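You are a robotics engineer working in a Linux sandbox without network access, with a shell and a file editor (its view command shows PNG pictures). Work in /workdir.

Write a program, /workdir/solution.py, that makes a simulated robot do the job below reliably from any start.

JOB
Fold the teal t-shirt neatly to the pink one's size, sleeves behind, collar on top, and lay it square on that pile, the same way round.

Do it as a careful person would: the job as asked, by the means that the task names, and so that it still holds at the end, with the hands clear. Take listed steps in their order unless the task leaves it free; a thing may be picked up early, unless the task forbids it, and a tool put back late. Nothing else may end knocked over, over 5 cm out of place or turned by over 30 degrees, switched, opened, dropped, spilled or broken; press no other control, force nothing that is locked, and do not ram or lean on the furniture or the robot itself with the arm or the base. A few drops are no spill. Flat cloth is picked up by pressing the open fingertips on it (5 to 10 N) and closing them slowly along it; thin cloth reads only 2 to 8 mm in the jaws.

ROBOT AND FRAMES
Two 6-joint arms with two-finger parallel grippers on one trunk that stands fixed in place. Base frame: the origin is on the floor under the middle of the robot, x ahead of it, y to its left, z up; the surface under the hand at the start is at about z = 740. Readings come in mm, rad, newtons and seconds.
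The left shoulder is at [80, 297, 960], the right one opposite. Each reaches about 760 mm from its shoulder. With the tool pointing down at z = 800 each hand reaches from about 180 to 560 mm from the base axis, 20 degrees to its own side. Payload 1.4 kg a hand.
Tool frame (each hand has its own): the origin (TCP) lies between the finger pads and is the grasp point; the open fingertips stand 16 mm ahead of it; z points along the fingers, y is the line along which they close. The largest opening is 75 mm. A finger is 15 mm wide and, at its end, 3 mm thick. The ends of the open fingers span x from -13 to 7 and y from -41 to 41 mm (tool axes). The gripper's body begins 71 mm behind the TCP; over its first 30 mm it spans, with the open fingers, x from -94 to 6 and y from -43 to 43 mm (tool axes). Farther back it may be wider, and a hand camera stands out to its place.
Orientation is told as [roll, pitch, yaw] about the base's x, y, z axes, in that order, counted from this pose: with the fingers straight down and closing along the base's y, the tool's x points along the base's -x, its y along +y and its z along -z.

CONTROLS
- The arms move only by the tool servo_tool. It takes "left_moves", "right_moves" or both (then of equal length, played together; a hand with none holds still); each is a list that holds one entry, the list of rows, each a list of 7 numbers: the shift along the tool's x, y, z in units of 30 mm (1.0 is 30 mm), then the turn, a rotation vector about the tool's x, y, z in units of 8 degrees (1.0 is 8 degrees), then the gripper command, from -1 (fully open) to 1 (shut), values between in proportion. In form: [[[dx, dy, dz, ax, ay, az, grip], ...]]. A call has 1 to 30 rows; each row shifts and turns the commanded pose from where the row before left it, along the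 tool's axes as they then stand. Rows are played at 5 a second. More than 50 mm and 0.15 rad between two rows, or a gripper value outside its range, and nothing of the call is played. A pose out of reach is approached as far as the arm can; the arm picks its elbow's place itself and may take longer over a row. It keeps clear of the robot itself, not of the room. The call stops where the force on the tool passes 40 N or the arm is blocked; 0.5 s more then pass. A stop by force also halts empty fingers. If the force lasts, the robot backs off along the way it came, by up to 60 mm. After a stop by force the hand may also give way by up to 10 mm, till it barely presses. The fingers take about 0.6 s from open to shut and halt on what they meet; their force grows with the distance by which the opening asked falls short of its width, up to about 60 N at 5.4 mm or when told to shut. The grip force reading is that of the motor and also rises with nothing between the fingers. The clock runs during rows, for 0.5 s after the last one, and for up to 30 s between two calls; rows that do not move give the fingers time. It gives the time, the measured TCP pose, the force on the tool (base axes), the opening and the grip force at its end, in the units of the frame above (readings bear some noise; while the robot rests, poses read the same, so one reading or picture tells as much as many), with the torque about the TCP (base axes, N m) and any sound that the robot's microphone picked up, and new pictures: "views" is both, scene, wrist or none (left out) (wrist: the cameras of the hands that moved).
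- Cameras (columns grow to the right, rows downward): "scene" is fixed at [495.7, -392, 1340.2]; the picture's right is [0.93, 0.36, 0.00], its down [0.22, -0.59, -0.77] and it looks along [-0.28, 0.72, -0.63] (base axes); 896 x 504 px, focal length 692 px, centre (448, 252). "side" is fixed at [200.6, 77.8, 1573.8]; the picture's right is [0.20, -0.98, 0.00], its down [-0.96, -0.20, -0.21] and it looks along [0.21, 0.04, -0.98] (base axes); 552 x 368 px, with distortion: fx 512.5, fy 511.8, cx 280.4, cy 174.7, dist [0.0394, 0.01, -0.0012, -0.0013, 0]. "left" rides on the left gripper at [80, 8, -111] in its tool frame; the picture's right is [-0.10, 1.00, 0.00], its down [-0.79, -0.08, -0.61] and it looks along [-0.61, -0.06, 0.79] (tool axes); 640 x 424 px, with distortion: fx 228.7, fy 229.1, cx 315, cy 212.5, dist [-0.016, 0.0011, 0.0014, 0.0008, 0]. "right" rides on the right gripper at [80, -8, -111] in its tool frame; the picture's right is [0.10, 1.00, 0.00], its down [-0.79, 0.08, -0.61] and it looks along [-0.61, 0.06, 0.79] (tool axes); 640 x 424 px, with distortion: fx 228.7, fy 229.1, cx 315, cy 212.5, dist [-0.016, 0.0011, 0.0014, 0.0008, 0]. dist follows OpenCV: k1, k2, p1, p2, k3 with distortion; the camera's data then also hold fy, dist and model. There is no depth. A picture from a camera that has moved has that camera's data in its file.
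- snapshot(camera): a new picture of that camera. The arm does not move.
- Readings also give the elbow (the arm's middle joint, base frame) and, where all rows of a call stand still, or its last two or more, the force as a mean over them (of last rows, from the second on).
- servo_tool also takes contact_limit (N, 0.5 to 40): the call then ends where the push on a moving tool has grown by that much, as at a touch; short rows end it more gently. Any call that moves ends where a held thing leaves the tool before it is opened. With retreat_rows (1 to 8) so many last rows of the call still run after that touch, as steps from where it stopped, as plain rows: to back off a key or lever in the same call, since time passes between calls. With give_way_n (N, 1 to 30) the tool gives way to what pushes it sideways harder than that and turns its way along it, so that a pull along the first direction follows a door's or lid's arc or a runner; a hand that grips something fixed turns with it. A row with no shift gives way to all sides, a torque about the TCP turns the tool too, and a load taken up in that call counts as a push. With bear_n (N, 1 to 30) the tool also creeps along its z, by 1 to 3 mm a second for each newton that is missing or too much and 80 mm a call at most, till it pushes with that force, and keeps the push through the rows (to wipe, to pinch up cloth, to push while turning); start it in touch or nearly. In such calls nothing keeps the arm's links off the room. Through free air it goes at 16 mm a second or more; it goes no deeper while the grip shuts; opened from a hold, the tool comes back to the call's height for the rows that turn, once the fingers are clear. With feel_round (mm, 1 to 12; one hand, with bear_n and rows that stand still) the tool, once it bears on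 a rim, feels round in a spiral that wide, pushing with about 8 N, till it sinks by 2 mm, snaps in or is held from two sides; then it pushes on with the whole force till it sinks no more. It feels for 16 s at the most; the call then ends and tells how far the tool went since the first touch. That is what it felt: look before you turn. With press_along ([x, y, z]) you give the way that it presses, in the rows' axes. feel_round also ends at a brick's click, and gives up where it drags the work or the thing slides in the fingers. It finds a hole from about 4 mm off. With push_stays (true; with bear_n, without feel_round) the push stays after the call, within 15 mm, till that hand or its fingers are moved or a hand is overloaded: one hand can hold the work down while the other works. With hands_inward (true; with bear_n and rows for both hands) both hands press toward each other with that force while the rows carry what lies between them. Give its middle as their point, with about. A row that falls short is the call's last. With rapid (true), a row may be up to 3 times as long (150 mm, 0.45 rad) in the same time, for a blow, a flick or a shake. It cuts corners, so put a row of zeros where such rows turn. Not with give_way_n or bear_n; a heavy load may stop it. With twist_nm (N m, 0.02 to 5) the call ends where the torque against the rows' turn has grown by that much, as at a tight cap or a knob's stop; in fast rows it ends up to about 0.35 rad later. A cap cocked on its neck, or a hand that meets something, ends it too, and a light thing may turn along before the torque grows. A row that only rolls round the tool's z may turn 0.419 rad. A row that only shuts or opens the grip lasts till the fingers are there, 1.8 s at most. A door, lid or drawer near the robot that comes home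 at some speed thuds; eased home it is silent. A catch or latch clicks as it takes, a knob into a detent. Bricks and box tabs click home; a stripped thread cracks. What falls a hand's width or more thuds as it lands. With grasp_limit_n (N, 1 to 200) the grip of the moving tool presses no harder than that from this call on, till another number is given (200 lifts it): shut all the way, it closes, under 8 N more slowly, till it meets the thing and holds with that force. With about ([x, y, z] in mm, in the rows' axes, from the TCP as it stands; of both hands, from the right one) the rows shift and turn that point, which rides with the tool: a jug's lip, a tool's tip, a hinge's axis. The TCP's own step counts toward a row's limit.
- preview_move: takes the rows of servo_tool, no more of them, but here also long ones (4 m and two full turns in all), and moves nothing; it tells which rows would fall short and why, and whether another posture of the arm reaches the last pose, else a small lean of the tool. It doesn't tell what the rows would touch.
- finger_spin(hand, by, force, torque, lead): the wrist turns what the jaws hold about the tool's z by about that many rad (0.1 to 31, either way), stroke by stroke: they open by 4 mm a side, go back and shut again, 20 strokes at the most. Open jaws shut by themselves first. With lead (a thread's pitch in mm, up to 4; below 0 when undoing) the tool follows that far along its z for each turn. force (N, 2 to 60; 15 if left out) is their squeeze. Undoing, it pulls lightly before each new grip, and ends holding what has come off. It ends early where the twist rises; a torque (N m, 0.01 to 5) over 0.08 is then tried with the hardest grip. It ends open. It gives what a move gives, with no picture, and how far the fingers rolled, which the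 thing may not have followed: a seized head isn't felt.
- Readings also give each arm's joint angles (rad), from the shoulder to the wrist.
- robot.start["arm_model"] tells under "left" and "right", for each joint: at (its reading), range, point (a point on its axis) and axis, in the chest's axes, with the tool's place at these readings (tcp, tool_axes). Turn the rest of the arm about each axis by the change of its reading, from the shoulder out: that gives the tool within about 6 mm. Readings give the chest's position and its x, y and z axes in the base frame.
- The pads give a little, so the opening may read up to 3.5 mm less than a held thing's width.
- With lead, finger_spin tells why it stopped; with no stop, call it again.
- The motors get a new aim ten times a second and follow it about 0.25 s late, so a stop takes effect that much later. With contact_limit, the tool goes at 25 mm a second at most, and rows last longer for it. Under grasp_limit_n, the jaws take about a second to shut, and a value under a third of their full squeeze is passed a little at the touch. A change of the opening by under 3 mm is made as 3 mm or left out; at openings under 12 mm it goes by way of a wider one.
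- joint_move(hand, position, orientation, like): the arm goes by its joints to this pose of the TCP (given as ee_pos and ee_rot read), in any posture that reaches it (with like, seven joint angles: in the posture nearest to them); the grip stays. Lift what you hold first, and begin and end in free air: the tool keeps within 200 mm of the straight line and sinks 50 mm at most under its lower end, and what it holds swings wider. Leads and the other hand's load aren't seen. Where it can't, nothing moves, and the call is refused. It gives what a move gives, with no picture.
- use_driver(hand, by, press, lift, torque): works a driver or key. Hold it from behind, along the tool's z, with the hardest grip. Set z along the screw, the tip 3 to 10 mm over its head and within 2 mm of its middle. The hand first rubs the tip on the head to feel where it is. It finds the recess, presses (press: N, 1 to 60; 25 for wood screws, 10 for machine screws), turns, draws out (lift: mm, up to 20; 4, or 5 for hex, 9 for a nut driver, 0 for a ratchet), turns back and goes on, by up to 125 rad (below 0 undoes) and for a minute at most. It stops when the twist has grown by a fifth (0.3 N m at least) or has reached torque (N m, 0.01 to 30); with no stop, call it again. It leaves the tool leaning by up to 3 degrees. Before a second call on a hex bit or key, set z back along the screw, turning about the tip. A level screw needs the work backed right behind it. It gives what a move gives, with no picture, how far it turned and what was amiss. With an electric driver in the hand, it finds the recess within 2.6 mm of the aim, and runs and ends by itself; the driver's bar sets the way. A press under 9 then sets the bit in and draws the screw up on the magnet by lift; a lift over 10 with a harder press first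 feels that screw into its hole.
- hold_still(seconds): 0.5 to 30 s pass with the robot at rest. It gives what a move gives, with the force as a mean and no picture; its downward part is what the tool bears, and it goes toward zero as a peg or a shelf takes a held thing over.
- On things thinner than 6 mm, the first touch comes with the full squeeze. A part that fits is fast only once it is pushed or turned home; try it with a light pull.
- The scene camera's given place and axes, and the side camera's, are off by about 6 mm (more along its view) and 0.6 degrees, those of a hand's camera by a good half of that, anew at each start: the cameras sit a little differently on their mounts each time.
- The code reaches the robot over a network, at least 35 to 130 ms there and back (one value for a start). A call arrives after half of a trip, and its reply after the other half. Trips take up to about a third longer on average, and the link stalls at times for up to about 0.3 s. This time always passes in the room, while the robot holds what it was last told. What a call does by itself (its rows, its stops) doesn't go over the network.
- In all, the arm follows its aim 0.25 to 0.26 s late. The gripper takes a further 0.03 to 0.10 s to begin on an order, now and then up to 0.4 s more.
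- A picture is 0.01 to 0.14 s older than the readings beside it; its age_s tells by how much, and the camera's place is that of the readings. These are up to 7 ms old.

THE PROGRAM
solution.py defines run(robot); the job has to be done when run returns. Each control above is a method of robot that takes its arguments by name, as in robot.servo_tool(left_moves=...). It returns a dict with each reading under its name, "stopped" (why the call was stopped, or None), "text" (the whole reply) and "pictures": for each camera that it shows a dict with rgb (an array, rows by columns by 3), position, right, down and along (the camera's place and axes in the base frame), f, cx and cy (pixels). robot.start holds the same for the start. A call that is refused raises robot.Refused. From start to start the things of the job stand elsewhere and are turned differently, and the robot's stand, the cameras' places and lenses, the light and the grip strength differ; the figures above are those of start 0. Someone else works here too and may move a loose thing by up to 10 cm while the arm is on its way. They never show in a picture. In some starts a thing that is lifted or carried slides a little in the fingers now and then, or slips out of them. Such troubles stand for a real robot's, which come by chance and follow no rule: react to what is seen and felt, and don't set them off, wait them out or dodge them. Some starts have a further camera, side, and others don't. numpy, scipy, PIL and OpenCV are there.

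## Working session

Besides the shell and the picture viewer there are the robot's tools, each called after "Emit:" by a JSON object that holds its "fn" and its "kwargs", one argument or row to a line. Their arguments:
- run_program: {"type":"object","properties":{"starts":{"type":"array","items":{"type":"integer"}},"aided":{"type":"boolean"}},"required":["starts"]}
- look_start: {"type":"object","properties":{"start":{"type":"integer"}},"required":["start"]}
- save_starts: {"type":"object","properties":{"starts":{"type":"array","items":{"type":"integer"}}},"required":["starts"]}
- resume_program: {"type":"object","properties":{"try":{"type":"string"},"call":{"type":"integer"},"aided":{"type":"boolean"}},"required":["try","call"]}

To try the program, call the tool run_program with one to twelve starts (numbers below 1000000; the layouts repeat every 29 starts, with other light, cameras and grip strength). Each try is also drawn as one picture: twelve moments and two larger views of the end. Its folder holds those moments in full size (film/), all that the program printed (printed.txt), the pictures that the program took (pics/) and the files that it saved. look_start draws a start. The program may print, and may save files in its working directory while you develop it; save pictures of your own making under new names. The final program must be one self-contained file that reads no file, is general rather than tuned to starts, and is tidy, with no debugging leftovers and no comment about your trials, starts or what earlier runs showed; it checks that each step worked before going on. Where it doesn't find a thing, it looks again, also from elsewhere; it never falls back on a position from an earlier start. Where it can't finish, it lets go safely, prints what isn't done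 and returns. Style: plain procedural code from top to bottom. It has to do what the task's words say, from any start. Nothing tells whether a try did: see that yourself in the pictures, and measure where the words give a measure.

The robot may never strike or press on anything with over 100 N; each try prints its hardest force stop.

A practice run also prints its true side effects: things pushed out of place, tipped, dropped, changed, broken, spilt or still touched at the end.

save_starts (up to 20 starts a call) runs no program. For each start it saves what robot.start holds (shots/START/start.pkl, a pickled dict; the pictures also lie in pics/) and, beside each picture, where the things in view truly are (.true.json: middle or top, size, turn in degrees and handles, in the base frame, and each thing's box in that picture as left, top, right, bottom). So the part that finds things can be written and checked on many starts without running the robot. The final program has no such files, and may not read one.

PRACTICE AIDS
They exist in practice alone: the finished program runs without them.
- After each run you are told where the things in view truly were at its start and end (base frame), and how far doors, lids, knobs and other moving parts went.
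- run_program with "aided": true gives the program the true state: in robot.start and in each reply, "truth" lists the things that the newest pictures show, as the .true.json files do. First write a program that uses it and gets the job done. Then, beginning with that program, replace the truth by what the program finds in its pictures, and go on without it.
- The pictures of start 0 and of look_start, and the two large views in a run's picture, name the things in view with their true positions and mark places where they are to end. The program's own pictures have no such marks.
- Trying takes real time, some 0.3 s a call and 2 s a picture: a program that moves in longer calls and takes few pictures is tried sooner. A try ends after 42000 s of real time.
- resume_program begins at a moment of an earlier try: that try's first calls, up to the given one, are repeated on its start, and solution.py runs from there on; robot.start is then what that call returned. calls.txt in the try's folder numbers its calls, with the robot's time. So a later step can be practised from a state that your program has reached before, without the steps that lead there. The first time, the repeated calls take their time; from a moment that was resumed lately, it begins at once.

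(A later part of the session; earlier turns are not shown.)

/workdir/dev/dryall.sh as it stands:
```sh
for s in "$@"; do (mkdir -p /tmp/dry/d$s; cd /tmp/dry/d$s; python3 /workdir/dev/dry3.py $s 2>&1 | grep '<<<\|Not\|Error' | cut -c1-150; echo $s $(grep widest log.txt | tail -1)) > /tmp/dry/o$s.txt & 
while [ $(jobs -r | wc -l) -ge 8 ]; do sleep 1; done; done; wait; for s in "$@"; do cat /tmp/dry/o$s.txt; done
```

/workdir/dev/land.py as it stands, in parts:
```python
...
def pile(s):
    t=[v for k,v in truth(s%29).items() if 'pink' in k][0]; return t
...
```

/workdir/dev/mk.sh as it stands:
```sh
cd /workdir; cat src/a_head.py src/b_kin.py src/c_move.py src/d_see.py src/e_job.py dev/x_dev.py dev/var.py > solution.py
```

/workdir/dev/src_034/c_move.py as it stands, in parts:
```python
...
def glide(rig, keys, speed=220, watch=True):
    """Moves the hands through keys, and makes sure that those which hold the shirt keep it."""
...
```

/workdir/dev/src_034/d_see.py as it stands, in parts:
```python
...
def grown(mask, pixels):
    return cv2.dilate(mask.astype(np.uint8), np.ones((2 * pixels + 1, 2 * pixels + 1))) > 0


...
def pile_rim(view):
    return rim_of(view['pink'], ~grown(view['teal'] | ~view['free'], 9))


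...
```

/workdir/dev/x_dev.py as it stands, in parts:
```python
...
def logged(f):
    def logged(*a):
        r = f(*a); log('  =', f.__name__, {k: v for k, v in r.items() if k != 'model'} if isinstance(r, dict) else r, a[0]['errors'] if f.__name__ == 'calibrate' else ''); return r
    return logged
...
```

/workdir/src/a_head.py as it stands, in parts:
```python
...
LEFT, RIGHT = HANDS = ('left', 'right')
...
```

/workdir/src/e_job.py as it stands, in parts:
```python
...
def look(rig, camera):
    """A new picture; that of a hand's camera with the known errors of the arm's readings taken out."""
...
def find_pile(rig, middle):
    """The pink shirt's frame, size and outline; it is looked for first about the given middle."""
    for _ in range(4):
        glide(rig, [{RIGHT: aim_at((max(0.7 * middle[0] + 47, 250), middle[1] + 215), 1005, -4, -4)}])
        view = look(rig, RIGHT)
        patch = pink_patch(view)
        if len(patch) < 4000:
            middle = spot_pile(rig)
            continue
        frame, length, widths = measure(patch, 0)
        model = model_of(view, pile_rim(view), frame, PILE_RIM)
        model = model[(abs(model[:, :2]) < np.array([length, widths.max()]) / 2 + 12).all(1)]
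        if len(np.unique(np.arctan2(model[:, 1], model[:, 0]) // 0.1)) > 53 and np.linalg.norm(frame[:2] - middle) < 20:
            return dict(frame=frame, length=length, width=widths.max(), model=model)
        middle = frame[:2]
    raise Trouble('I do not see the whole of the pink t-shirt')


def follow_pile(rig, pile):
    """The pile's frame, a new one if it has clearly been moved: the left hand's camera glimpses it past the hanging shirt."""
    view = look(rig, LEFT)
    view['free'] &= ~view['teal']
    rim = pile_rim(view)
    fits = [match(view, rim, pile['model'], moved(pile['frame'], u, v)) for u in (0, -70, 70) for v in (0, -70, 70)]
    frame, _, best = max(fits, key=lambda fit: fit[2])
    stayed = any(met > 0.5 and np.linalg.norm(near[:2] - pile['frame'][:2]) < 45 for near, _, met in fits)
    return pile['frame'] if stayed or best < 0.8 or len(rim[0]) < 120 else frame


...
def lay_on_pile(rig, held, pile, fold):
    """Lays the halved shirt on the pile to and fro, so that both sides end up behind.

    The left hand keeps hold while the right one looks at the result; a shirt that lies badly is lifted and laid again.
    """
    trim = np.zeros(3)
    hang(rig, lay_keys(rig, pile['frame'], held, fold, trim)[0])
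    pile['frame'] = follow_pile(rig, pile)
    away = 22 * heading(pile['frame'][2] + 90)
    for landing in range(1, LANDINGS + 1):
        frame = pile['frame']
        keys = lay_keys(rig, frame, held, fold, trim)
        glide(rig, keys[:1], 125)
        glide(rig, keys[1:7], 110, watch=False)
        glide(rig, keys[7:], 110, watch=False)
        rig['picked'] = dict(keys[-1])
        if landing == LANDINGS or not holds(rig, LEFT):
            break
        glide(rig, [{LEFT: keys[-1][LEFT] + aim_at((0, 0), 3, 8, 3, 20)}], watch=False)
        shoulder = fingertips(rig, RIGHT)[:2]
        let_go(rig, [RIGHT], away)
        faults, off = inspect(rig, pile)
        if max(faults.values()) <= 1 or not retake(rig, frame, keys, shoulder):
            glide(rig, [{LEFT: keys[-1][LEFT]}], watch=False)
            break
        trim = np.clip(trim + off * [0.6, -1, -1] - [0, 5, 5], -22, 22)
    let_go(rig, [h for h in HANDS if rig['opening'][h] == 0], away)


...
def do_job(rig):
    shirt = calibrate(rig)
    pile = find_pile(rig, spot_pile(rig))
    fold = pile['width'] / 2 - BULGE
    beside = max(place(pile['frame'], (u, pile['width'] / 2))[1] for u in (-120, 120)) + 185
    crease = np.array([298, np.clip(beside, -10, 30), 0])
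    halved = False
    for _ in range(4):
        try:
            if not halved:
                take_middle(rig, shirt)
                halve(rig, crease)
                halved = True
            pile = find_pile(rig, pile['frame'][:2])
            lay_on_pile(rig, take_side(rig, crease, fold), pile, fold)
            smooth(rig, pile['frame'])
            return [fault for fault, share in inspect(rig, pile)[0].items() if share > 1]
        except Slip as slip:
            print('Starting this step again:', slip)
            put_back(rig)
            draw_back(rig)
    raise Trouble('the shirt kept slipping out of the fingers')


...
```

```bash
cd /workdir; cat dev/dry3.py; grep -n 'find_pile\|measure' /tmp/dry/d0/log.txt | cut -c1-170; grep -n 'find_pile\|measure' /tmp/dry/d1/log.txt | cut -c1-170
```

```text
"""Dry run with drawn pictures: code paths, row limits, reach, rough clearance."""
import sys, os, pickle, json, traceback, numpy as np, cv2
from scipy.spatial.transform import Rotation as Rot
os.environ['DRY']=sys.argv[1]
ns={}; exec(open('/workdir/solution.py').read(), ns)
k={}
for f in ('base','kin','clear'): exec(open(f'/workdir/dev/{f}.py').read(),k)
place,SHIRT=ns['place'],ns['SHIRT']
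def col(t,g): return tuple(float(x) for x in ((g+6)*np.exp([t[0],0,t[1]])-6))
def rect(a,b): return np.array([(-a,-b),(a,-b),(a,b),(-a,b)],float)
PRINT=[np.array([(268,-38),(268,54),(360,0)],float),np.array([(346+14*np.cos(a),-42+14*np.sin(a)) for a in np.arange(0,6.3,.3)])]
class Fake:
    class Refused(Exception): pass
    def __init__(s,n):
        s.start=pickle.load(open(f'/workdir/shots/{n}/start.pkl','rb')); T={t['name']:t for t in json.load(open(f'/workdir/shots/{n}/pics/000_scene.true.json'))['things']+json.load(open(f'/workdir/shots/{n}/pics/000_right.true.json'))['things']}
        t=T['teal t-shirt']; oc=np.array(t['own_corners'])[:,:2]; o=(oc[0]+oc[1])/2; u=np.array(t['neck'][:2])-o
        s.chest=np.r_[o,np.degrees(np.arctan2(u[1],u[0]))]; s.teal=(place(s.chest,SHIRT),742); p=T['folded pink t-shirt']; s.pile=np.r_[p['centre'][:2],(p['yaw']+90+90)%180-90]
        s.wall=s.teal[0][:,1].max()+10; s.r=dict(s.start); s.r['text']=''; s.mount={}; s.worst={}
        for h in ('left','right'):
            c=s.start['pictures'][h]; p,R=k['pose'](s.start,h); s.mount[h]=(R.T@(np.array(c['position'])-p),np.array([c['right'],c['down'],c['along']])@R)
        s.start['pictures']={c:s.draw(c) for c in s.start['pictures']}
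    def draw(s,camera):
        c=dict(s.start['pictures'][camera]); c['dist']=[0]*5
        if camera in s.mount:
            p,R=k['pose'](s.r,camera); c['position']=p+R@s.mount[camera][0]; c['right'],c['down'],c['along']=s.mount[camera][1]@R.T
        A=np.array([c['right'],c['down'],c['along']]); H,W=c['rgb'].shape[:2]; im=np.zeros((H,W,3),np.uint8); im[:]=col((.18,-.3),140)
        yy,xx=np.mgrid[:H,:W]; rays=np.dstack([(xx-c['cx'])/c['f'],(yy-c['cy'])/c.get('fy',c['f']),np.ones((H,W))])@A
        for (poly,z),t in sorted((((place(s.pile,rect(122,107.5)),771),(.25,.06)),(s.teal,(-.57,-.02)),*[((place(s.chest,q),s.teal[1]+1),(0,0)) for q in PRINT]),key=lambda a:a[0][1]):
            P=np.array(c['position'])+rays*((z-c['position'][2])/np.minimum(rays[...,2:],-1e-3)); m=np.zeros((1600,2000),np.uint8); cv2.fillPoly(m,[((poly+[0,1000])[:,::-1]).round().astype(np.int32)],1)
            im[m[np.clip(P[...,0].round(),0,1599).astype(int),np.clip(P[...,1].round()+1000,0,1999).astype(int)]>0]=col(t,130)
        c['rgb']=im; return c
    def snapshot(s,camera):
        return dict(s.r,pictures={camera:s.draw(camera)})
    def preview_move(s,**kw): return dict(text='')
    def hold_still(s,**kw): return s.r
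    def servo_tool(s,**kw):
        r=dict(s.r); st=ns['stage'](); P={}; json.dumps(kw); n=len((kw.get('left_moves') or kw.get('right_moves'))[0]); assert 0<n<=30
        for h in('left','right'):
            p,R=k['pose'](r,h); P[h]=[(p,R)]*n
            if h+'_moves' not in kw: continue
            rows=np.array(kw[h+'_moves'][0]); assert len(rows)==n; P[h]=[]
            for row in rows:
                assert np.linalg.norm(row[:3])*30<=50 and np.linalg.norm(row[3:6])*np.radians(8)<=0.15, (st,row)
                p=p+R@row[:3]*30; R=R@Rot.from_rotvec(row[3:6]*np.radians(8)).as_matrix(); P[h].append((p,R))
            if 'bear_n' in kw: p[2]=742-16*R[2,2]
            r[h+'_ee_pos']=p.tolist(); r[h+'_ee_rot']=Rot.from_matrix(R@k['R0']).as_euler('xyz').tolist(); r[h+'_grip_width']=max(5,(1-row[6])*37.5)
        hands=[h for h in P if h+'_moves' in kw]
        g=[k['arm_gap'](a,b) for a,b in zip(P['left'],P['right'])]; m={h[0]:round(float(min(k['margin'](h,*x) for x in P[h])),2) for h in hands}; b={h[0]:round(min(k['body_gap'](h,*x) for x in P[h])) for h in hands}
        w=max(k['wall_y']('left',*x) for x in P['left']); lean={h[0]:round(np.degrees(np.arccos(np.clip(-P[h][-1][1][2,2],-1,1)))) for h in hands}
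        bad=min(g)<22 or min(m.values())<-0.01 or min(b.values())<-10 or w>max(s.wall,405)
        if bad or len(sys.argv)>2: print(sys.argv[1],'%-28s rows %d gap %.0f@%d'%(st,n,min(g),np.argmin(g)),'margin',m,'body',b,'wall %.0f'%w,'lean',lean,'<<<' if bad else '')
        fr=sys._getframe()
        loc={}
        while fr: loc.setdefault(fr.f_code.co_name,fr.f_locals); fr=fr.f_back
        if st.startswith('halve'): s.chest=ns['moved'](loc['halve']['crease'],-260,0); s.teal=(place(loc['halve']['crease'],np.array([(0,182)]+[(u-260,v) for u,v in SHIRT if u>260]+[(0,-182)])),744)
        if st=='take_side' and hands==['left']: s.teal=(s.teal[0]+[-8,20],744)
        if st.startswith('lay_on_pile/let_go'): s.chest=ns['moved'](s.pile,-122-260,0); s.teal=(place(s.pile,rect(122,107)),792)
        r['clock']+=n*0.2+0.6; r['pictures']={}; s.r=r; return r
f=Fake(int(sys.argv[1])%29); ns['run'](f); print(sys.argv[1],'time %.0f'%f.r['clock'])
24: 33 find_pile                  t=47.8 r [ 284.8 -104.4 1005.1] [ 5. -1. -4.] F [ 0.  0. -1.] w 22.0 0.0 
25:    measure find_pile/measure [ 334. -323.    0.] len 244 [214. 214. 214. 214. 214. 214. 214. 214. 214.]
26:  = find_pile {'frame': array([ 334., -323.,    0.]), 'length': np.float64(244.0), 'width': np.float64(214.0)} 
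53: 52 find_pile                  t=78.4 r [ 280.8 -108.  1005.1] [ 4. -2.  4.] F [ 0.  0. -1.] w 22.0 0.0 
54:    measure find_pile/measure [ 334. -323.   -0.] len 244 [214. 214. 214. 214. 214. 214. 214. 214. 214.]
55: 54 find_pile                  t=79.6 r [ 280.8 -108.  1005.1] [ 5. -1. -4.] F [ 0.  0. -1.] w 22.0 0.0 
56:    measure find_pile/measure [ 334. -323.    0.] len 244 [214. 214. 214. 214. 214. 214. 214. 214. 214.]
57: 56 find_pile                  t=80.6 r [ 280.8 -108.  1005.1] [ 5. -1. -4.] F [ 0.  0. -1.] w 22.0 0.0 
58:    measure find_pile/measure [ 334. -323.    0.] len 244 [214. 214. 214. 214. 214. 214. 214. 214. 214.]
59: 58 find_pile                  t=81.6 r [ 280.8 -108.  1005.1] [ 5. -1. -4.] F [ 0.  0. -1.] w 22.0 0.0 
60:    measure find_pile/measure [ 334. -323.    0.] len 244 [214. 214. 214. 214. 214. 214. 214. 214. 214.]
24: 33 find_pile                  t=47.8 r [ 283.6 -126.  1005. ] [ 5. -1. -4.] F [-0.  1. -0.] w 22.0 0.0 
25:    measure find_pile/measure [ 324. -346.   -0.] len 244 [216. 216. 216. 216. 216. 216. 216. 216. 216.]
26:  = find_pile {'frame': array([ 324., -346.,   -0.]), 'length': np.float64(244.0), 'width': np.float64(216.0)} 
53: 52 find_pile                  t=79.0 r [ 273.8 -131.  1005. ] [ 4. -2.  4.] F [-0.  1. -0.] w 22.0 0.0 
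54:    measure find_pile/measure [ 324. -346.    0.] len 244 [216. 216. 216. 216. 216. 216. 216. 216. 216.]
55: 54 find_pile                  t=80.2 r [ 273.8 -131.  1005. ] [ 5. -1. -4.] F [-0.  1. -0.] w 22.0 0.0 
56:    measure find_pile/measure [ 324. -346.    0.] len 244 [216. 216. 216. 216. 216. 216. 216. 216. 216.]
57:  = find_pile {'frame': array([ 324., -346.,    0.]), 'length': np.float64(244.0), 'width': np.float64(216.0)} 
```

```bash
cd /workdir; python3 - <<'E'
p='src/e_job.py'; s=open(p).read()
def rep(a,b):
    global s
    assert s.count(a)==1,(a,s.count(a)); s=s.replace(a,b)
rep('''def follow_pile(rig, pile):
    """The pile's frame, a new one if it has clearly been moved: the left hand's camera glimpses it past the hanging shirt."""
    view = look(rig, LEFT)
''','''def follow_pile(rig, pile, hand, leeway):
    """The pile's frame; a new one if the part of it that this hand's camera sees has moved by more than the leeway."""
    view = look(rig, hand)
''')
rep("pile['frame'][:2]) < 45 for","pile['frame'][:2]) < leeway for")
rep("pile['frame'] = follow_pile(rig, pile)","pile['frame'] = follow_pile(rig, pile, LEFT, 45)")
rep("""            pile = find_pile(rig, pile['frame'][:2])
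""","""            glide(rig, [{RIGHT: pile['viewpoint']}])
            pile['frame'] = follow_pile(rig, pile, RIGHT, 10)
""")
rep("width=widths.max(), model=model)","width=widths.max(), model=model, viewpoint=rig['aim'][RIGHT])")
rep('''"""The pink shirt's frame, size and outline; it is looked for first about the given middle."""''','''"""The pink shirt's frame, size and outline, and from where it was seen; it is looked for first about the given middle."""''')
open(p,'w').write(s)
p='dev/x_dev.py'; s=open(p).read()
rep("if k != 'model'}","if k not in ('model', 'viewpoint')}")
open(p,'w').write(s)
E
bash dev/mk.sh; bash dev/dryall.sh $(seq 0 28) | cut -c1-120 | head -60; grep -h follow_pile /tmp/dry/d0/log.txt | cut -c1-150
```

```text
0 = widest_swing -87.0 [-30, -30, -30, -30, -30, -12, -14, 0, 0] trim [0. 0. 0.]
1 = widest_swing -63.0 [-30, -30, -30, -30, -30, -14, -16, 0, 0] trim [0. 0. 0.]
2 = widest_swing -75.0 [-30, -30, -30, -30, -30, -8, -10, 0, 0] trim [0. 0. 0.]
3 = widest_swing -87.0 [-20, -22, -26, -28, -24, -8, -10, 0, 0] trim [0. 0. 0.]
4 = widest_swing -87.0 [-24, -26, -28, -30, -26, -8, -10, 0, 0] trim [0. 0. 0.]
5 = widest_swing -87.0 [-26, -28, -30, -30, -28, -10, -10, 0, 0] trim [0. 0. 0.]
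6 = widest_swing -87.0 [-24, -26, -28, -30, -28, -14, -16, 0, 0] trim [0. 0. 0.]
7 = widest_swing -85.0 [-30, -30, -30, -30, -20, 10, 8, 0, 0] trim [0. 0. 0.]
8 = widest_swing -87.0 [-28, -30, -30, -30, -30, -16, -18, 0, 0] trim [0. 0. 0.]
9 = widest_swing -87.0 [-16, -20, -24, -24, -22, -8, -10, 0, 0] trim [0. 0. 0.]
10 = widest_swing -87.0 [-30, -30, -30, -30, -26, 6, 4, 0, 0] trim [0. 0. 0.]
11 = widest_swing -87.0 [-30, -30, -30, -30, -30, -14, -16, 0, 0] trim [0. 0. 0.]
12 = widest_swing -87.0 [-30, -30, -30, -30, -30, -26, -28, 0, 0] trim [0. 0. 0.]
13 = widest_swing -83.0 [-22, -26, -28, -26, -16, 10, 8, 0, 0] trim [0. 0. 0.]
14 = widest_swing -87.0 [-30, -30, -30, -30, -30, -12, -14, 0, 0] trim [0. 0. 0.]
15 = widest_swing -87.0 [-28, -28, -30, -30, -30, -18, -18, 0, 0] trim [0. 0. 0.]
16 = widest_swing -87.0 [-30, -30, -30, -30, -30, -20, -22, 0, 0] trim [0. 0. 0.]
17 = widest_swing -87.0 [-8, -12, -16, -16, -12, 6, 4, 2, 2] trim [0. 0. 0.]
18 = widest_swing -87.0 [-30, -30, -30, -30, -30, -16, -18, 0, 0] trim [0. 0. 0.]
19 = widest_swing -87.0 [-26, -26, -30, -30, -30, -24, -24, 0, 0] trim [0. 0. 0.]
20 = widest_swing -67.0 [-26, -30, -30, -26, -14, 10, 8, 0, 0] trim [0. 0. 0.]
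21 = widest_swing -81.0 [-30, -30, -30, -30, -28, 10, 6, 0, 0] trim [0. 0. 0.]
22 = widest_swing -77.0 [-30, -30, -30, -30, -30, -14, -16, -4, 0] trim [0. 0. 0.]
23 = widest_swing -87.0 [-30, -30, -30, -30, -28, -4, -6, 0, 0] trim [0. 0. 0.]
24 = widest_swing -87.0 [-30, -30, -30, -30, -30, -20, -22, 0, 0] trim [0. 0. 0.]
25 = widest_swing -81.0 [-12, -16, -18, -18, -10, 10, 8, 4, 2] trim [0. 0. 0.]
26 = widest_swing -87.0 [-30, -30, -30, -30, -30, 0, -2, 0, 0] trim [0. 0. 0.]
27 = widest_swing -87.0 [-22, -26, -26, -26, -16, 8, 6, 0, 0] trim [0. 0. 0.]
28 = widest_swing -87.0 [-22, -24, -28, -28, -22, -4, -6, 0, 0] trim [0. 0. 0.]
    match follow_pile frame [ 334.1 -323.     0. ] moved [ 0.1 -0.   0. ] lean [-0.  0.  0.] met 0.84 447
    match follow_pile frame [ 334.1 -323.1    0. ] moved [ 0.1 69.9  0. ] lean [-0.  0.  0.] met 0.84 447
    match follow_pile frame [ 334.1 -323.     0. ] moved [  0.1 -70.    0. ] lean [-0.  0.  0.] met 0.84 447
    match follow_pile frame [ 334.1 -323.     0. ] moved [70.1 -0.   0. ] lean [-0.  0.  0.] met 0.84 447
    match follow_pile frame [ 333.4 -323.     0. ] moved [69.4 70.   0. ] lean [-0.  0. -0.] met 0.85 447
    match follow_pile frame [ 334.1 -323.     0. ] moved [ 70.1 -70.    0. ] lean [-0.  0.  0.] met 0.84 447
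    match follow_pile frame [ 334.1 -323.     0. ] moved [-69.9  -0.    0. ] lean [-0.  0.  0.] met 0.84 447
    match follow_pile frame [ 349.2 -325.4   11.5] moved [-54.8  67.6  11.5] lean [-0.  -0.   0.1] met 0.17 447
    match follow_pile frame [ 334.5 -282.3    0.5] moved [-69.5 -29.3   0.5] lean [-0.  -0.   0.1] met 0.37 447
  = follow_pile [ 334. -323.    0.] 
    match lay_on_pile/follow_pile frame [ 333.1 -323.1   -0.1] moved [-0.9 -0.1 -0.1] lean [-0.  -0.   0.1] met 0.91 326
    match lay_on_pile/follow_pile frame [ 333.1 -323.4   -0.1] moved [-0.9 69.6 -0.1] lean [-0.  -0.   0.1] met 0.91 326
    match lay_on_pile/follow_pile frame [ 333.1 -323.    -0.1] moved [ -0.9 -70.   -0.1] lean [-0. -0.  0.] met 0.91 326
    match lay_on_pile/follow_pile frame [ 333.  -323.2   -0.1] moved [69.  -0.2 -0.1] lean [-0.   0.   0.1] met 0.91 326
    match lay_on_pile/follow_pile frame [ 333.  -323.4   -0.1] moved [69.  69.6 -0.1] lean [-0.   0.   0.1] met 0.91 326
    match lay_on_pile/follow_pile frame [ 333.  -323.    -0.1] moved [ 69.  -70.   -0.1] lean [-0.  0.  0.] met 0.91 326
    match lay_on_pile/follow_pile frame [ 333.2 -323.2   -0.1] moved [-70.8  -0.2  -0.1] lean [-0.  -0.   0.1] met 0.91 326
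    match lay_on_pile/follow_pile frame [ 333.2 -323.4   -0.1] moved [-70.8  69.6  -0.1] lean [-0.  -0.   0.1] met 0.91 326
    match lay_on_pile/follow_pile frame [ 333.2 -322.9   -0.1] moved [-70.8 -69.9  -0.1] lean [ 0. -0.  0.] met 0.91 326
  = follow_pile [ 334. -323.    0.] 
```

```bash
cd /workdir; python3 - <<'E'
p='src/e_job.py'; s=open(p).read()
a='''    view['free'] &= ~view['teal']
    rim = pile_rim(view)
'''
assert a in s
s=s.replace(a,'''    rim = pile_rim(view)
    view['free'] &= ~grown(view['teal'], 5)
''')
open(p,'w').write(s)
E
bash dev/mk.sh; bash dev/dryall.sh 0 7 | cut -c1-120; grep -h -m1 follow_pile /tmp/dry/d0/log.txt | cut -c1-150
```

```text
0 = widest_swing -87.0 [-30, -30, -30, -30, -30, -12, -14, 0, 0] trim [0. 0. 0.]
7 = widest_swing -85.0 [-30, -30, -30, -30, -20, 10, 8, 0, 0] trim [0. 0. 0.]
    match follow_pile frame [ 334.1 -323.     0. ] moved [ 0.1 -0.   0. ] lean [-0.  0.  0.] met 0.98 447
```

Emit:
{"fn": "run_program", "kwargs": {
  "starts": [147,150,151,153,154,156,157,159,160,162,163,181]
}}

```text
start 147: the program ran to its end; ended at 279 s after 162 calls; force stops 0; side effects: none; picture: runs/035_start147/film.png
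truly, at the start (base frame, mm): teal t-shirt middle [475.0, 139.0, 742.0], its own corners (two of the hem, then the upper outer ends) [[227.0, 337.0, 742.0], [205.0, -27.0, 743.0], [585.0, -142.0, 743.0], [618.0, 405.0, 743.0]], the middle of its top edge [699.0, 125.0, 742.0], 100% lying open; folded pink t-shirt middle [348.0, -340.0, 771.0], turned -86.0 degrees; folded grey t-shirt middle [348.0, -334.0, 750.0], turned -88.0 degrees
truly, at the end (base frame, mm): teal t-shirt middle [347.0, -325.0, 794.0], its own corners (two of the hem, then the upper outer ends) [[445.0, -265.0, 783.0], [437.0, -314.0, 783.0], [368.0, -240.0, 782.0], [397.0, -314.0, 789.0]], the middle of its top edge [463.0, -318.0, 786.0], 26% lying open; folded pink t-shirt middle [348.0, -340.0, 771.0], turned -86.0 degrees; folded grey t-shirt middle [348.0, -334.0, 750.0], turned -88.0 degrees
truly, parts that move: white card box inner wall turns from 90 (shut) to 0 (open) degrees: 0 at the start, 0 to 0 on the way, 0 at the end; white card box wall top turns from 90 (shut) to 0 (open) degrees: 0 at the start, 0 to 0 on the way, 0 at the end; white card box front wall turns from 90 (shut) to 0 (open) degrees: -0 at the start, -0 to -0 on the way, -0 at the end; white card box left front ear turns from 90 (shut) to 0 (open) degrees: 0 at the start, 0 to 0 on the way, 0 at the end; white card box left side turns from 90 (shut) to 0 (open) degrees: 0 at the start, 0 to 0 on the way, 0 at the end; white card box back wall turns from 90 (shut) to 0 (open) degrees: -0 at the start, -0 to -0 on the way, -0 at the end; white card box left back ear turns from 90 (shut) to 0 (open) degrees: 0 at the start, 0 to 0 on the way, 0 at the end; white card box right front ear turns from 90 (shut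) to 0 (open) degrees: 0 at the start, 0 to 0 on the way, 0 at the end
Its far, left, near and right edges lie 39, 2, -7 and -14 mm beyond those of the pink shirt.
Its far, left, near and right edges lie 34, -1, -5 and -11 mm beyond those of the pink shirt.
Its far, left, near and right edges lie 23, 4, -3 and -18 mm beyond those of the pink shirt.
Done: the teal t-shirt lies folded on the pile.

start 150: the program ran to its end; ended at 179 s after 103 calls; force stops 0; side effects: none; picture: runs/035_start150/film.png
truly, at the start (base frame, mm): teal t-shirt middle [447.0, 95.0, 742.0], its own corners (two of the hem, then the upper outer ends) [[187.0, 277.0, 742.0], [187.0, -87.0, 743.0], [574.0, -180.0, 743.0], [574.0, 369.0, 743.0]], the middle of its top edge [671.0, 95.0, 742.0], 100% lying open; folded pink t-shirt middle [339.0, -323.0, 771.0], turned -100.0 degrees; folded grey t-shirt middle [337.0, -326.0, 750.0], turned -103.0 degrees
truly, at the end (base frame, mm): teal t-shirt middle [333.0, -323.0, 794.0], its own corners (two of the hem, then the upper outer ends) [[439.0, -278.0, 783.0], [439.0, -362.0, 783.0], [361.0, -281.0, 782.0], [366.0, -334.0, 787.0]], the middle of its top edge [449.0, -335.0, 789.0], 28% lying open; folded pink t-shirt middle [339.0, -323.0, 771.0], turned -100.0 degrees; folded grey t-shirt middle [337.0, -326.0, 750.0], turned -103.0 degrees
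truly, parts that move: white card box inner wall turns from 90 (shut) to 0 (open) degrees: 0 at the start, 0 to 0 on the way, 0 at the end; white card box wall top turns from 90 (shut) to 0 (open) degrees: 0 at the start, 0 to 0 on the way, 0 at the end; white card box front wall turns from 90 (shut) to 0 (open) degrees: -0 at the start, -0 to -0 on the way, -0 at the end; white card box left front ear turns from 90 (shut) to 0 (open) degrees: 0 at the start, 0 to 0 on the way, 0 at the end; white card box left side turns from 90 (shut) to 0 (open) degrees: 0 at the start, 0 to 0 on the way, 0 at the end; white card box left back ear turns from 90 (shut) to 0 (open) degrees: 0 at the start, 0 to 0 on the way, 0 at the end; white card box back wall turns from 90 (shut) to 0 (open) degrees: -0 at the start, -0 to -0 on the way, -0 at the end; white card box right front ear turns from 90 (shut) to 0 (open) degrees: 0 at the start, 0 to 0 on the way, 0 at the end
Its far, left, near and right edges lie 16, 13, -5 and -2 mm beyond those of the pink shirt.
Its far, left, near and right edges lie 16, 10, -3 and -1 mm beyond those of the pink shirt.
Done: the teal t-shirt lies folded on the pile.

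start 151: the program ran to its end; ended at 237 s after 136 calls; force stops 0; side effects: none; picture: runs/035_start151/film.png
truly, at the start (base frame, mm): teal t-shirt middle [450.0, 137.0, 742.0], its own corners (two of the hem, then the upper outer ends) [[204.0, 338.0, 742.0], [178.0, -25.0, 743.0], [556.0, -146.0, 743.0], [596.0, 402.0, 743.0]], the middle of its top edge [673.0, 121.0, 742.0], 100% lying open; folded pink t-shirt middle [360.0, -296.0, 771.0], turned -100.0 degrees; folded grey t-shirt middle [358.0, -299.0, 750.0], turned -102.0 degrees
truly, at the end (base frame, mm): teal t-shirt middle [339.0, -301.0, 793.0], its own corners (two of the hem, then the upper outer ends) [[465.0, -247.0, 783.0], [429.0, -312.0, 783.0], [334.0, -255.0, 783.0], [390.0, -304.0, 784.0]], the middle of its top edge [455.0, -322.0, 788.0], 28% lying open; folded pink t-shirt middle [360.0, -296.0, 771.0], turned -100.0 degrees; folded grey t-shirt middle [358.0, -299.0, 750.0], turned -102.0 degrees
truly, parts that move: white card box inner wall turns from 90 (shut) to 0 (open) degrees: 0 at the start, 0 to 0 on the way, 0 at the end; white card box wall top turns from 90 (shut) to 0 (open) degrees: 0 at the start, 0 to 0 on the way, 0 at the end; white card box front wall turns from 90 (shut) to 0 (open) degrees: -0 at the start, -0 to -0 on the way, -0 at the end; white card box left front ear turns from 90 (shut) to 0 (open) degrees: 0 at the start, 0 to 0 on the way, 0 at the end; white card box left side turns from 90 (shut) to 0 (open) degrees: 0 at the start, 0 to 0 on the way, 0 at the end; white card box back wall turns from 90 (shut) to 0 (open) degrees: -0 at the start, -0 to -0 on the way, -0 at the end; white card box left back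 ear turns from 90 (shut) to 0 (open) degrees: 0 at the start, 0 to 0 on the way, 0 at the end; white card box right front ear turns from 90 (shut) to 0 (open) degrees: 0 at the start, 0 to 0 on the way, 0 at the end
Its far, left, near and right edges lie -12, 0, 12 and -6 mm beyond those of the pink shirt.
Its far, left, near and right edges lie -10, 0, 11 and 13 mm beyond those of the pink shirt.
Its far, left, near and right edges lie -9, 1, 9 and 12 mm beyond those of the pink shirt.
Not done: it has a pleat.

start 153: the program ran to its end; ended at 244 s after 136 calls; force stops 0; side effects: none; picture: runs/035_start153/film.png
truly, at the start (base frame, mm): teal t-shirt middle [506.0, 202.0, 742.0], its own corners (two of the hem, then the upper outer ends) [[248.0, 386.0, 742.0], [245.0, 22.0, 743.0], [630.0, -74.0, 743.0], [635.0, 475.0, 743.0]], the middle of its top edge [730.0, 200.0, 742.0], 100% lying open; folded pink t-shirt middle [404.0, -269.0, 771.0], turned -92.0 degrees; folded grey t-shirt middle [401.0, -268.0, 750.0], turned -94.0 degrees
truly, at the end (base frame, mm): teal t-shirt middle [387.0, -275.0, 791.0], its own corners (two of the hem, then the upper outer ends) [[503.0, -206.0, 783.0], [447.0, -278.0, 783.0], [373.0, -240.0, 783.0], [454.0, -253.0, 782.0]], the middle of its top edge [508.0, -276.0, 783.0], 31% lying open; folded pink t-shirt middle [403.0, -269.0, 771.0], turned -92.0 degrees; folded grey t-shirt middle [401.0, -268.0, 750.0], turned -94.0 degrees; white card box inner wall middle [363.0, -438.0, 741.0], turned to 0.0 degrees (shut 90.0, open 0.0)
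truly, parts that move: white card box inner wall turns from 90 (shut) to 0 (open) degrees: 0 at the start, 0 to 0 on the way, 0 at the end; white card box right front ear turns from 90 (shut) to 0 (open) degrees: 0 at the start, 0 to 0 on the way, 0 at the end; white card box wall top turns from 90 (shut) to 0 (open) degrees: 0 at the start, 0 to 0 on the way, 0 at the end; white card box front wall turns from 90 (shut) to 0 (open) degrees: -0 at the start, -0 to -0 on the way, -0 at the end; white card box right side turns from 90 (shut) to 0 (open) degrees: 0 at the start, 0 to 0 on the way, 0 at the end; white card box left front ear turns from 90 (shut) to 0 (open) degrees: 0 at the start, 0 to 0 on the way, 0 at the end; white card box left side turns from 90 (shut) to 0 (open) degrees: 0 at the start, 0 to 0 on the way, 0 at the end; white card box back wall turns from 90 (shut) to 0 (open) degrees: -0 at the start, -0 to -0 on the way, -0 at the end
Its far, left, near and right edges lie 5, 7, -4 and -9 mm beyond those of the pink shirt.
Its far, left, near and right edges lie 9, 11, -3 and 6 mm beyond those of the pink shirt.
Its far, left, near and right edges lie 0, 6, 11 and 16 mm beyond those of the pink shirt.
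Done: the teal t-shirt lies folded on the pile.

start 154: the program ran to its end; ended at 189 s after 103 calls; force stops 0; side effects: none; picture: runs/035_start154/film.png
truly, at the start (base frame, mm): teal t-shirt middle [485.0, 133.0, 742.0], its own corners (two of the hem, then the upper outer ends) [[212.0, 296.0, 742.0], [240.0, -68.0, 743.0], [632.0, -131.0, 743.0], [591.0, 417.0, 743.0]], the middle of its top edge [708.0, 150.0, 742.0], 100% lying open; folded pink t-shirt middle [391.0, -296.0, 771.0], turned -102.0 degrees; folded grey t-shirt middle [389.0, -296.0, 750.0], turned -105.0 degrees
truly, at the end (base frame, mm): teal t-shirt middle [369.0, -286.0, 792.0], its own corners (two of the hem, then the upper outer ends) [[504.0, -221.0, 783.0], [458.0, -296.0, 783.0], [360.0, -252.0, 782.0], [410.0, -311.0, 792.0]], the middle of its top edge [487.0, -311.0, 787.0], 29% lying open; folded pink t-shirt middle [391.0, -296.0, 771.0], turned -102.0 degrees; folded grey t-shirt middle [389.0, -296.0, 750.0], turned -105.0 degrees
truly, parts that move: white card box right front ear turns from 90 (shut) to 0 (open) degrees: 0 at the start, 0 to 0 on the way, 0 at the end; white card box inner wall turns from 90 (shut) to 0 (open) degrees: 0 at the start, 0 to 0 on the way, 0 at the end; white card box wall top turns from 90 (shut) to 0 (open) degrees: 0 at the start, 0 to 0 on the way, 0 at the end; white card box front wall turns from 90 (shut) to 0 (open) degrees: -0 at the start, -0 to -0 on the way, -0 at the end; white card box left front ear turns from 90 (shut) to 0 (open) degrees: 0 at the start, 0 to 0 on the way, 0 at the end; white card box left side turns from 90 (shut) to 0 (open) degrees: 0 at the start, 0 to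 0 on the way, 0 at the end; white card box back wall turns from 90 (shut) to 0 (open) degrees: -0 at the start, -0 to -0 on the way, -0 at the end; white card box left back ear turns from 90 (shut) to 0 (open) degrees: 0 at the start, 0 to 0 on the way, 0 at the end
Its far, left, near and right edges lie -5, 1, 21 and -1 mm beyond those of the pink shirt.
Its far, left, near and right edges lie -6, 2, 19 and 2 mm beyond those of the pink shirt.
Done: the teal t-shirt lies folded on the pile.

start 156: the program ran to its end; ended at 197 s after 103 calls; force stops 0; side effects: none; picture: runs/035_start156/film.png
truly, at the start (base frame, mm): teal t-shirt middle [462.0, 153.0, 742.0], its own corners (two of the hem, then the upper outer ends) [[204.0, 337.0, 742.0], [201.0, -27.0, 743.0], [586.0, -123.0, 743.0], [591.0, 426.0, 743.0]], the middle of its top edge [686.0, 151.0, 742.0], 100% lying open; folded pink t-shirt middle [379.0, -293.0, 771.0], turned -88.0 degrees; folded grey t-shirt middle [377.0, -288.0, 750.0], turned -90.0 degrees
truly, at the end (base frame, mm): teal t-shirt middle [383.0, -283.0, 794.0], its own corners (two of the hem, then the upper outer ends) [[472.0, -220.0, 783.0], [505.0, -299.0, 780.0], [418.0, -229.0, 782.0], [408.0, -281.0, 787.0]], the middle of its top edge [500.0, -282.0, 788.0], 28% lying open; folded pink t-shirt middle [379.0, -293.0, 771.0], turned -88.0 degrees; folded grey t-shirt middle [377.0, -288.0, 750.0], turned -90.0 degrees
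truly, parts that move: white card box right front ear turns from 90 (shut) to 0 (open) degrees: 0 at the start, 0 to 0 on the way, 0 at the end; white card box inner wall turns from 90 (shut) to 0 (open) degrees: 0 at the start, 0 to 0 on the way, 0 at the end; white card box wall top turns from 90 (shut) to 0 (open) degrees: 0 at the start, 0 to 0 on the way, 0 at the end; white card box front wall turns from 90 (shut) to 0 (open) degrees: -0 at the start, -0 to -0 on the way, -0 at the end; white card box right side turns from 90 (shut) to 0 (open) degrees: 0 at the start, 0 to 0 on the way, 0 at the end; white card box left front ear turns from 90 (shut) to 0 (open) degrees: 0 at the start, 0 to 0 on the way, 0 at the end; white card box left side turns from 90 (shut) to 0 (open) degrees: 0 at the start, 0 to 0 on the way, 0 at the end; white card box back wall turns from 90 (shut) to 0 (open) degrees: -0 at the start, -0 to -0 on the way, -0 at the end
Its far, left, near and right edges lie 22, 6, -1 and -9 mm beyond those of the pink shirt.
Its far, left, near and right edges lie 22, 10, 0 and -4 mm beyond those of the pink shirt.
Done: the teal t-shirt lies folded on the pile.

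start 157: the program ran to its end; ended at 187 s after 107 calls; force stops 0; side effects: none; picture: runs/035_start157/film.png
truly, at the start (base frame, mm): teal t-shirt middle [447.0, 95.0, 742.0], its own corners (two of the hem, then the upper outer ends) [[187.0, 277.0, 742.0], [187.0, -87.0, 743.0], [574.0, -180.0, 743.0], [574.0, 369.0, 743.0]], the middle of its top edge [671.0, 95.0, 742.0], 100% lying open; folded pink t-shirt middle [310.0, -290.0, 771.0], turned -90.0 degrees; folded grey t-shirt middle [307.0, -287.0, 750.0], turned -93.0 degrees
truly, at the end (base frame, mm): teal t-shirt middle [307.0, -289.0, 794.0], its own corners (two of the hem, then the upper outer ends) [[409.0, -230.0, 783.0], [415.0, -347.0, 783.0], [338.0, -258.0, 782.0], [345.0, -286.0, 790.0]], the middle of its top edge [425.0, -283.0, 787.0], 30% lying open; folded pink t-shirt middle [310.0, -290.0, 771.0], turned -90.0 degrees; folded grey t-shirt middle [307.0, -287.0, 750.0], turned -93.0 degrees
truly, parts that move: white card box inner wall turns from 90 (shut) to 0 (open) degrees: 0 at the start, 0 to 0 on the way, 0 at the end; white card box wall top turns from 90 (shut) to 0 (open) degrees: 0 at the start, 0 to 0 on the way, 0 at the end; white card box right front ear turns from 90 (shut) to 0 (open) degrees: 0 at the start, 0 to 0 on the way, 0 at the end; white card box front wall turns from 90 (shut) to 0 (open) degrees: -0 at the start, -0 to -0 on the way, -0 at the end; white card box left front ear turns from 90 (shut) to 0 (open) degrees: 0 at the start, 0 to 0 on the way, 0 at the end; white card box right side turns from 90 (shut) to 0 (open) degrees: 0 at the start, 0 to 0 on the way, 0 at the end; white card box left side turns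 from 90 (shut) to 0 (open) degrees: 0 at the start, 0 to 0 on the way, 0 at the end; white card box left back ear turns from 90 (shut) to 0 (open) degrees: 0 at the start, 0 to 0 on the way, 0 at the end
Its far, left, near and right edges lie 14, 7, -1 and 3 mm beyond those of the pink shirt.
Its far, left, near and right edges lie 12, 11, 0 and 6 mm beyond those of the pink shirt.
Done: the teal t-shirt lies folded on the pile.

start 159: the program ran to its end; ended at 174 s after 103 calls; force stops 0; side effects: none; picture: runs/035_start159/film.png
truly, at the start (base frame, mm): teal t-shirt middle [472.0, 151.0, 742.0], its own corners (two of the hem, then the upper outer ends) [[218.0, 340.0, 742.0], [207.0, -24.0, 743.0], [591.0, -127.0, 743.0], [606.0, 421.0, 743.0]], the middle of its top edge [696.0, 144.0, 742.0], 100% lying open; folded pink t-shirt middle [374.0, -306.0, 771.0], turned -80.0 degrees; folded grey t-shirt middle [374.0, -296.0, 750.0], turned -83.0 degrees
truly, at the end (base frame, mm): teal t-shirt middle [359.0, -313.0, 794.0], its own corners (two of the hem, then the upper outer ends) [[456.0, -253.0, 783.0], [423.0, -286.0, 783.0], [370.0, -273.0, 783.0], [383.0, -311.0, 790.0]], the middle of its top edge [477.0, -284.0, 785.0], 30% lying open; folded pink t-shirt middle [374.0, -306.0, 771.0], turned -81.0 degrees; folded grey t-shirt middle [374.0, -296.0, 750.0], turned -83.0 degrees
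truly, parts that move: white card box inner wall turns from 90 (shut) to 0 (open) degrees: 0 at the start, 0 to 0 on the way, 0 at the end; white card box wall top turns from 90 (shut) to 0 (open) degrees: 0 at the start, 0 to 0 on the way, 0 at the end; white card box front wall turns from 90 (shut) to 0 (open) degrees: -0 at the start, -0 to -0 on the way, -0 at the end; white card box left front ear turns from 90 (shut) to 0 (open) degrees: 0 at the start, 0 to 0 on the way, 0 at the end; white card box left side turns from 90 (shut) to 0 (open) degrees: 0 at the start, 0 to 0 on the way, 0 at the end; white card box left back ear turns from 90 (shut) to 0 (open) degrees: 0 at the start, 0 to 0 on the way, 0 at the end; white card box back wall turns from 90 (shut) to 0 (open) degrees: -0 at the start, -0 to -0 on the way, -0 at the end; white card box right front ear turns from 90 (shut) to 0 (open) degrees: 0 at the start, 0 to 0 on the way, 0 at the end
Its far, left, near and right edges lie 6, -4, 11 and 8 mm beyond those of the pink shirt.
Its far, left, near and right edges lie 7, 1, 2 and 10 mm beyond those of the pink shirt.
Done: the teal t-shirt lies folded on the pile.

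start 160: the program ran to its end; ended at 198 s after 103 calls; force stops 0; side effects: none; picture: runs/035_start160/film.png
truly, at the start (base frame, mm): teal t-shirt middle [434.0, 184.0, 742.0], its own corners (two of the hem, then the upper outer ends) [[174.0, 366.0, 742.0], [175.0, 1.0, 743.0], [561.0, -90.0, 743.0], [561.0, 458.0, 743.0]], the middle of its top edge [658.0, 184.0, 742.0], 100% lying open; folded pink t-shirt middle [359.0, -287.0, 771.0], turned -97.0 degrees; folded grey t-shirt middle [356.0, -289.0, 750.0], turned -99.0 degrees
truly, at the end (base frame, mm): teal t-shirt middle [346.0, -277.0, 793.0], its own corners (two of the hem, then the upper outer ends) [[460.0, -245.0, 783.0], [451.0, -314.0, 783.0], [372.0, -225.0, 782.0], [384.0, -282.0, 791.0]], the middle of its top edge [464.0, -292.0, 787.0], 29% lying open; folded pink t-shirt middle [359.0, -287.0, 771.0], turned -97.0 degrees; folded grey t-shirt middle [356.0, -289.0, 750.0], turned -99.0 degrees; white card box inner wall middle [313.0, -438.0, 741.0], turned to 0.0 degrees (shut 90.0, open 0.0)
truly, parts that move: white card box inner wall turns from 90 (shut) to 0 (open) degrees: 0 at the start, 0 to 0 on the way, 0 at the end; white card box wall top turns from 90 (shut) to 0 (open) degrees: 0 at the start, 0 to 0 on the way, 0 at the end; white card box right front ear turns from 90 (shut) to 0 (open) degrees: 0 at the start, 0 to 0 on the way, 0 at the end; white card box front wall turns from 90 (shut) to 0 (open) degrees: -0 at the start, -0 to -0 on the way, -0 at the end; white card box right side turns from 90 (shut) to 0 (open) degrees: 0 at the start, 0 to 0 on the way, 0 at the end; white card box left front ear turns from 90 (shut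) to 0 (open) degrees: 0 at the start, 0 to 0 on the way, 0 at the end; white card box left side turns from 90 (shut) to 0 (open) degrees: 0 at the start, 0 to 0 on the way, 0 at the end; white card box back wall turns from 90 (shut) to 0 (open) degrees: -0 at the start, -0 to -0 on the way, -0 at the end
Its far, left, near and right edges lie 10, 10, 0 and -7 mm beyond those of the pink shirt.
Its far, left, near and right edges lie 8, 13, 5 and -5 mm beyond those of the pink shirt.
Done: the teal t-shirt lies folded on the pile.

start 162: the program ran to its end; ended at 185 s after 103 calls; force stops 0; side effects: none; picture: runs/035_start162/film.png
truly, at the start (base frame, mm): teal t-shirt middle [473.0, 132.0, 742.0], its own corners (two of the hem, then the upper outer ends) [[218.0, 320.0, 742.0], [209.0, -45.0, 743.0], [594.0, -146.0, 743.0], [606.0, 403.0, 743.0]], the middle of its top edge [697.0, 126.0, 742.0], 100% lying open; folded pink t-shirt middle [433.0, -314.0, 771.0], turned -101.0 degrees; folded grey t-shirt middle [431.0, -316.0, 750.0], turned -104.0 degrees
truly, at the end (base frame, mm): teal t-shirt middle [425.0, -309.0, 793.0], its own corners (two of the hem, then the upper outer ends) [[550.0, -280.0, 783.0], [524.0, -335.0, 783.0], [431.0, -257.0, 782.0], [464.0, -303.0, 793.0]], the middle of its top edge [541.0, -338.0, 789.0], 29% lying open; folded pink t-shirt middle [433.0, -314.0, 771.0], turned -101.0 degrees; folded grey t-shirt middle [431.0, -316.0, 750.0], turned -104.0 degrees
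truly, parts that move: white card box inner wall turns from 90 (shut) to 0 (open) degrees: 0 at the start, 0 to 0 on the way, 0 at the end; white card box wall top turns from 90 (shut) to 0 (open) degrees: 0 at the start, 0 to 0 on the way, 0 at the end; white card box right front ear turns from 90 (shut) to 0 (open) degrees: 0 at the start, 0 to 0 on the way, 0 at the end; white card box front wall turns from 90 (shut) to 0 (open) degrees: -0 at the start, -0 to -0 on the way, -0 at the end; white card box left front ear turns from 90 (shut) to 0 (open) degrees: 0 at the start, 0 to 0 on the way, 0 at the end; white card box right side turns from 90 (shut) to 0 (open) degrees: 0 at the start, 0 to 0 on the way, 0 at the end; white card box left side turns from 90 (shut) to 0 (open) degrees: 0 at the start, 0 to 0 on the way, 0 at the end; white card box right back ear turns from 90 (shut) to 0 (open) degrees: 0 at the start, 0 to 0 on the way, 0 at the end
Its far, left, near and right edges lie 13, 1, -5 and 1 mm beyond those of the pink shirt.
Its far, left, near and right edges lie 10, 5, -1 and 1 mm beyond those of the pink shirt.
Done: the teal t-shirt lies folded on the pile.

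start 163: the program ran to its end; ended at 179 s after 103 calls; force stops 0; side effects: none; picture: runs/035_start163/film.png
truly, at the start (base frame, mm): teal t-shirt middle [489.0, 184.0, 742.0], its own corners (two of the hem, then the upper outer ends) [[245.0, 387.0, 742.0], [215.0, 24.0, 743.0], [593.0, -100.0, 743.0], [638.0, 447.0, 743.0]], the middle of its top edge [712.0, 166.0, 742.0], 100% lying open; folded pink t-shirt middle [388.0, -283.0, 771.0], turned -85.0 degrees; folded grey t-shirt middle [389.0, -276.0, 750.0], turned -88.0 degrees
truly, at the end (base frame, mm): teal t-shirt middle [374.0, -283.0, 793.0], its own corners (two of the hem, then the upper outer ends) [[484.0, -210.0, 783.0], [483.0, -290.0, 783.0], [373.0, -242.0, 782.0], [417.0, -301.0, 792.0]], the middle of its top edge [490.0, -273.0, 786.0], 29% lying open; folded pink t-shirt middle [388.0, -283.0, 771.0], turned -85.0 degrees; folded grey t-shirt middle [389.0, -276.0, 750.0], turned -88.0 degrees; white card box inner wall middle [363.0, -438.0, 741.0], turned to 0.0 degrees (shut 90.0, open 0.0)
truly, parts that move: white card box inner wall turns from 90 (shut) to 0 (open) degrees: 0 at the start, 0 to 0 on the way, 0 at the end; white card box right front ear turns from 90 (shut) to 0 (open) degrees: 0 at the start, 0 to 0 on the way, 0 at the end; white card box wall top turns from 90 (shut) to 0 (open) degrees: 0 at the start, 0 to 0 on the way, 0 at the end; white card box front wall turns from 90 (shut) to 0 (open) degrees: -0 at the start, -0 to -0 on the way, -0 at the end; white card box right side turns from 90 (shut) to 0 (open) degrees: 0 at the start, 0 to 0 on the way, 0 at the end; white card box left front ear turns from 90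 (shut) to 0 (open) degrees: 0 at the start, 0 to 0 on the way, 0 at the end; white card box left side turns from 90 (shut) to 0 (open) degrees: 0 at the start, 0 to 0 on the way, 0 at the end; white card box back wall turns from 90 (shut) to 0 (open) degrees: -0 at the start, -0 to -0 on the way, -0 at the end
Its far, left, near and right edges lie 0, 0, 10 and 3 mm beyond those of the pink shirt.
Its far, left, near and right edges lie 0, 1, 9 and 3 mm beyond those of the pink shirt.
Done: the teal t-shirt lies folded on the pile.

start 181: the program ran to its end; ended at 178 s after 103 calls; force stops 0; side effects: none; picture: runs/035_start181/film.png
truly, at the start (base frame, mm): teal t-shirt middle [434.0, 131.0, 742.0], its own corners (two of the hem, then the upper outer ends) [[169.0, 305.0, 742.0], [181.0, -60.0, 743.0], [570.0, -139.0, 742.0], [552.0, 410.0, 743.0]], the middle of its top edge [658.0, 138.0, 742.0], 100% lying open; folded pink t-shirt middle [391.0, -349.0, 771.0], turned -89.0 degrees; folded grey t-shirt middle [388.0, -346.0, 750.0], turned -92.0 degrees
truly, at the end (base frame, mm): teal t-shirt middle [390.0, -346.0, 792.0], its own corners (two of the hem, then the upper outer ends) [[506.0, -292.0, 783.0], [513.0, -366.0, 781.0], [410.0, -292.0, 782.0], [427.0, -366.0, 788.0]], the middle of its top edge [510.0, -348.0, 790.0], 29% lying open; folded pink t-shirt middle [391.0, -349.0, 771.0], turned -89.0 degrees; folded grey t-shirt middle [388.0, -346.0, 750.0], turned -92.0 degrees
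truly, parts that move: white card box inner wall turns from 90 (shut) to 0 (open) degrees: 0 at the start, 0 to 0 on the way, 0 at the end; white card box wall top turns from 90 (shut) to 0 (open) degrees: 0 at the start, 0 to 0 on the way, 0 at the end; white card box front wall turns from 90 (shut) to 0 (open) degrees: -0 at the start, -0 to -0 on the way, -0 at the end; white card box left front ear turns from 90 (shut) to 0 (open) degrees: 0 at the start, 0 to 0 on the way, 0 at the end; white card box left side turns from 90 (shut) to 0 (open) degrees: 0 at the start, 0 to 0 on the way, 0 at the end; white card box left back ear turns from 90 (shut) to 0 (open) degrees: 0 at the start, 0 to 0 on the way, 0 at the end; white card box back wall turns from 90 (shut) to 0 (open) degrees: -0 at the start, -0 to -0 on the way, -0 at the end; white card box right front ear turns from 90 (shut) to 0 (open) degrees: 0 at the start, 0 to 0 on the way, 0 at the end
Its far, left, near and right edges lie 15, 6, -5 and -5 mm beyond those of the pink shirt.
Its far, left, near and right edges lie 15, 8, -3 and -5 mm beyond those of the pink shirt.
Done: the teal t-shirt lies folded on the pile.
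```

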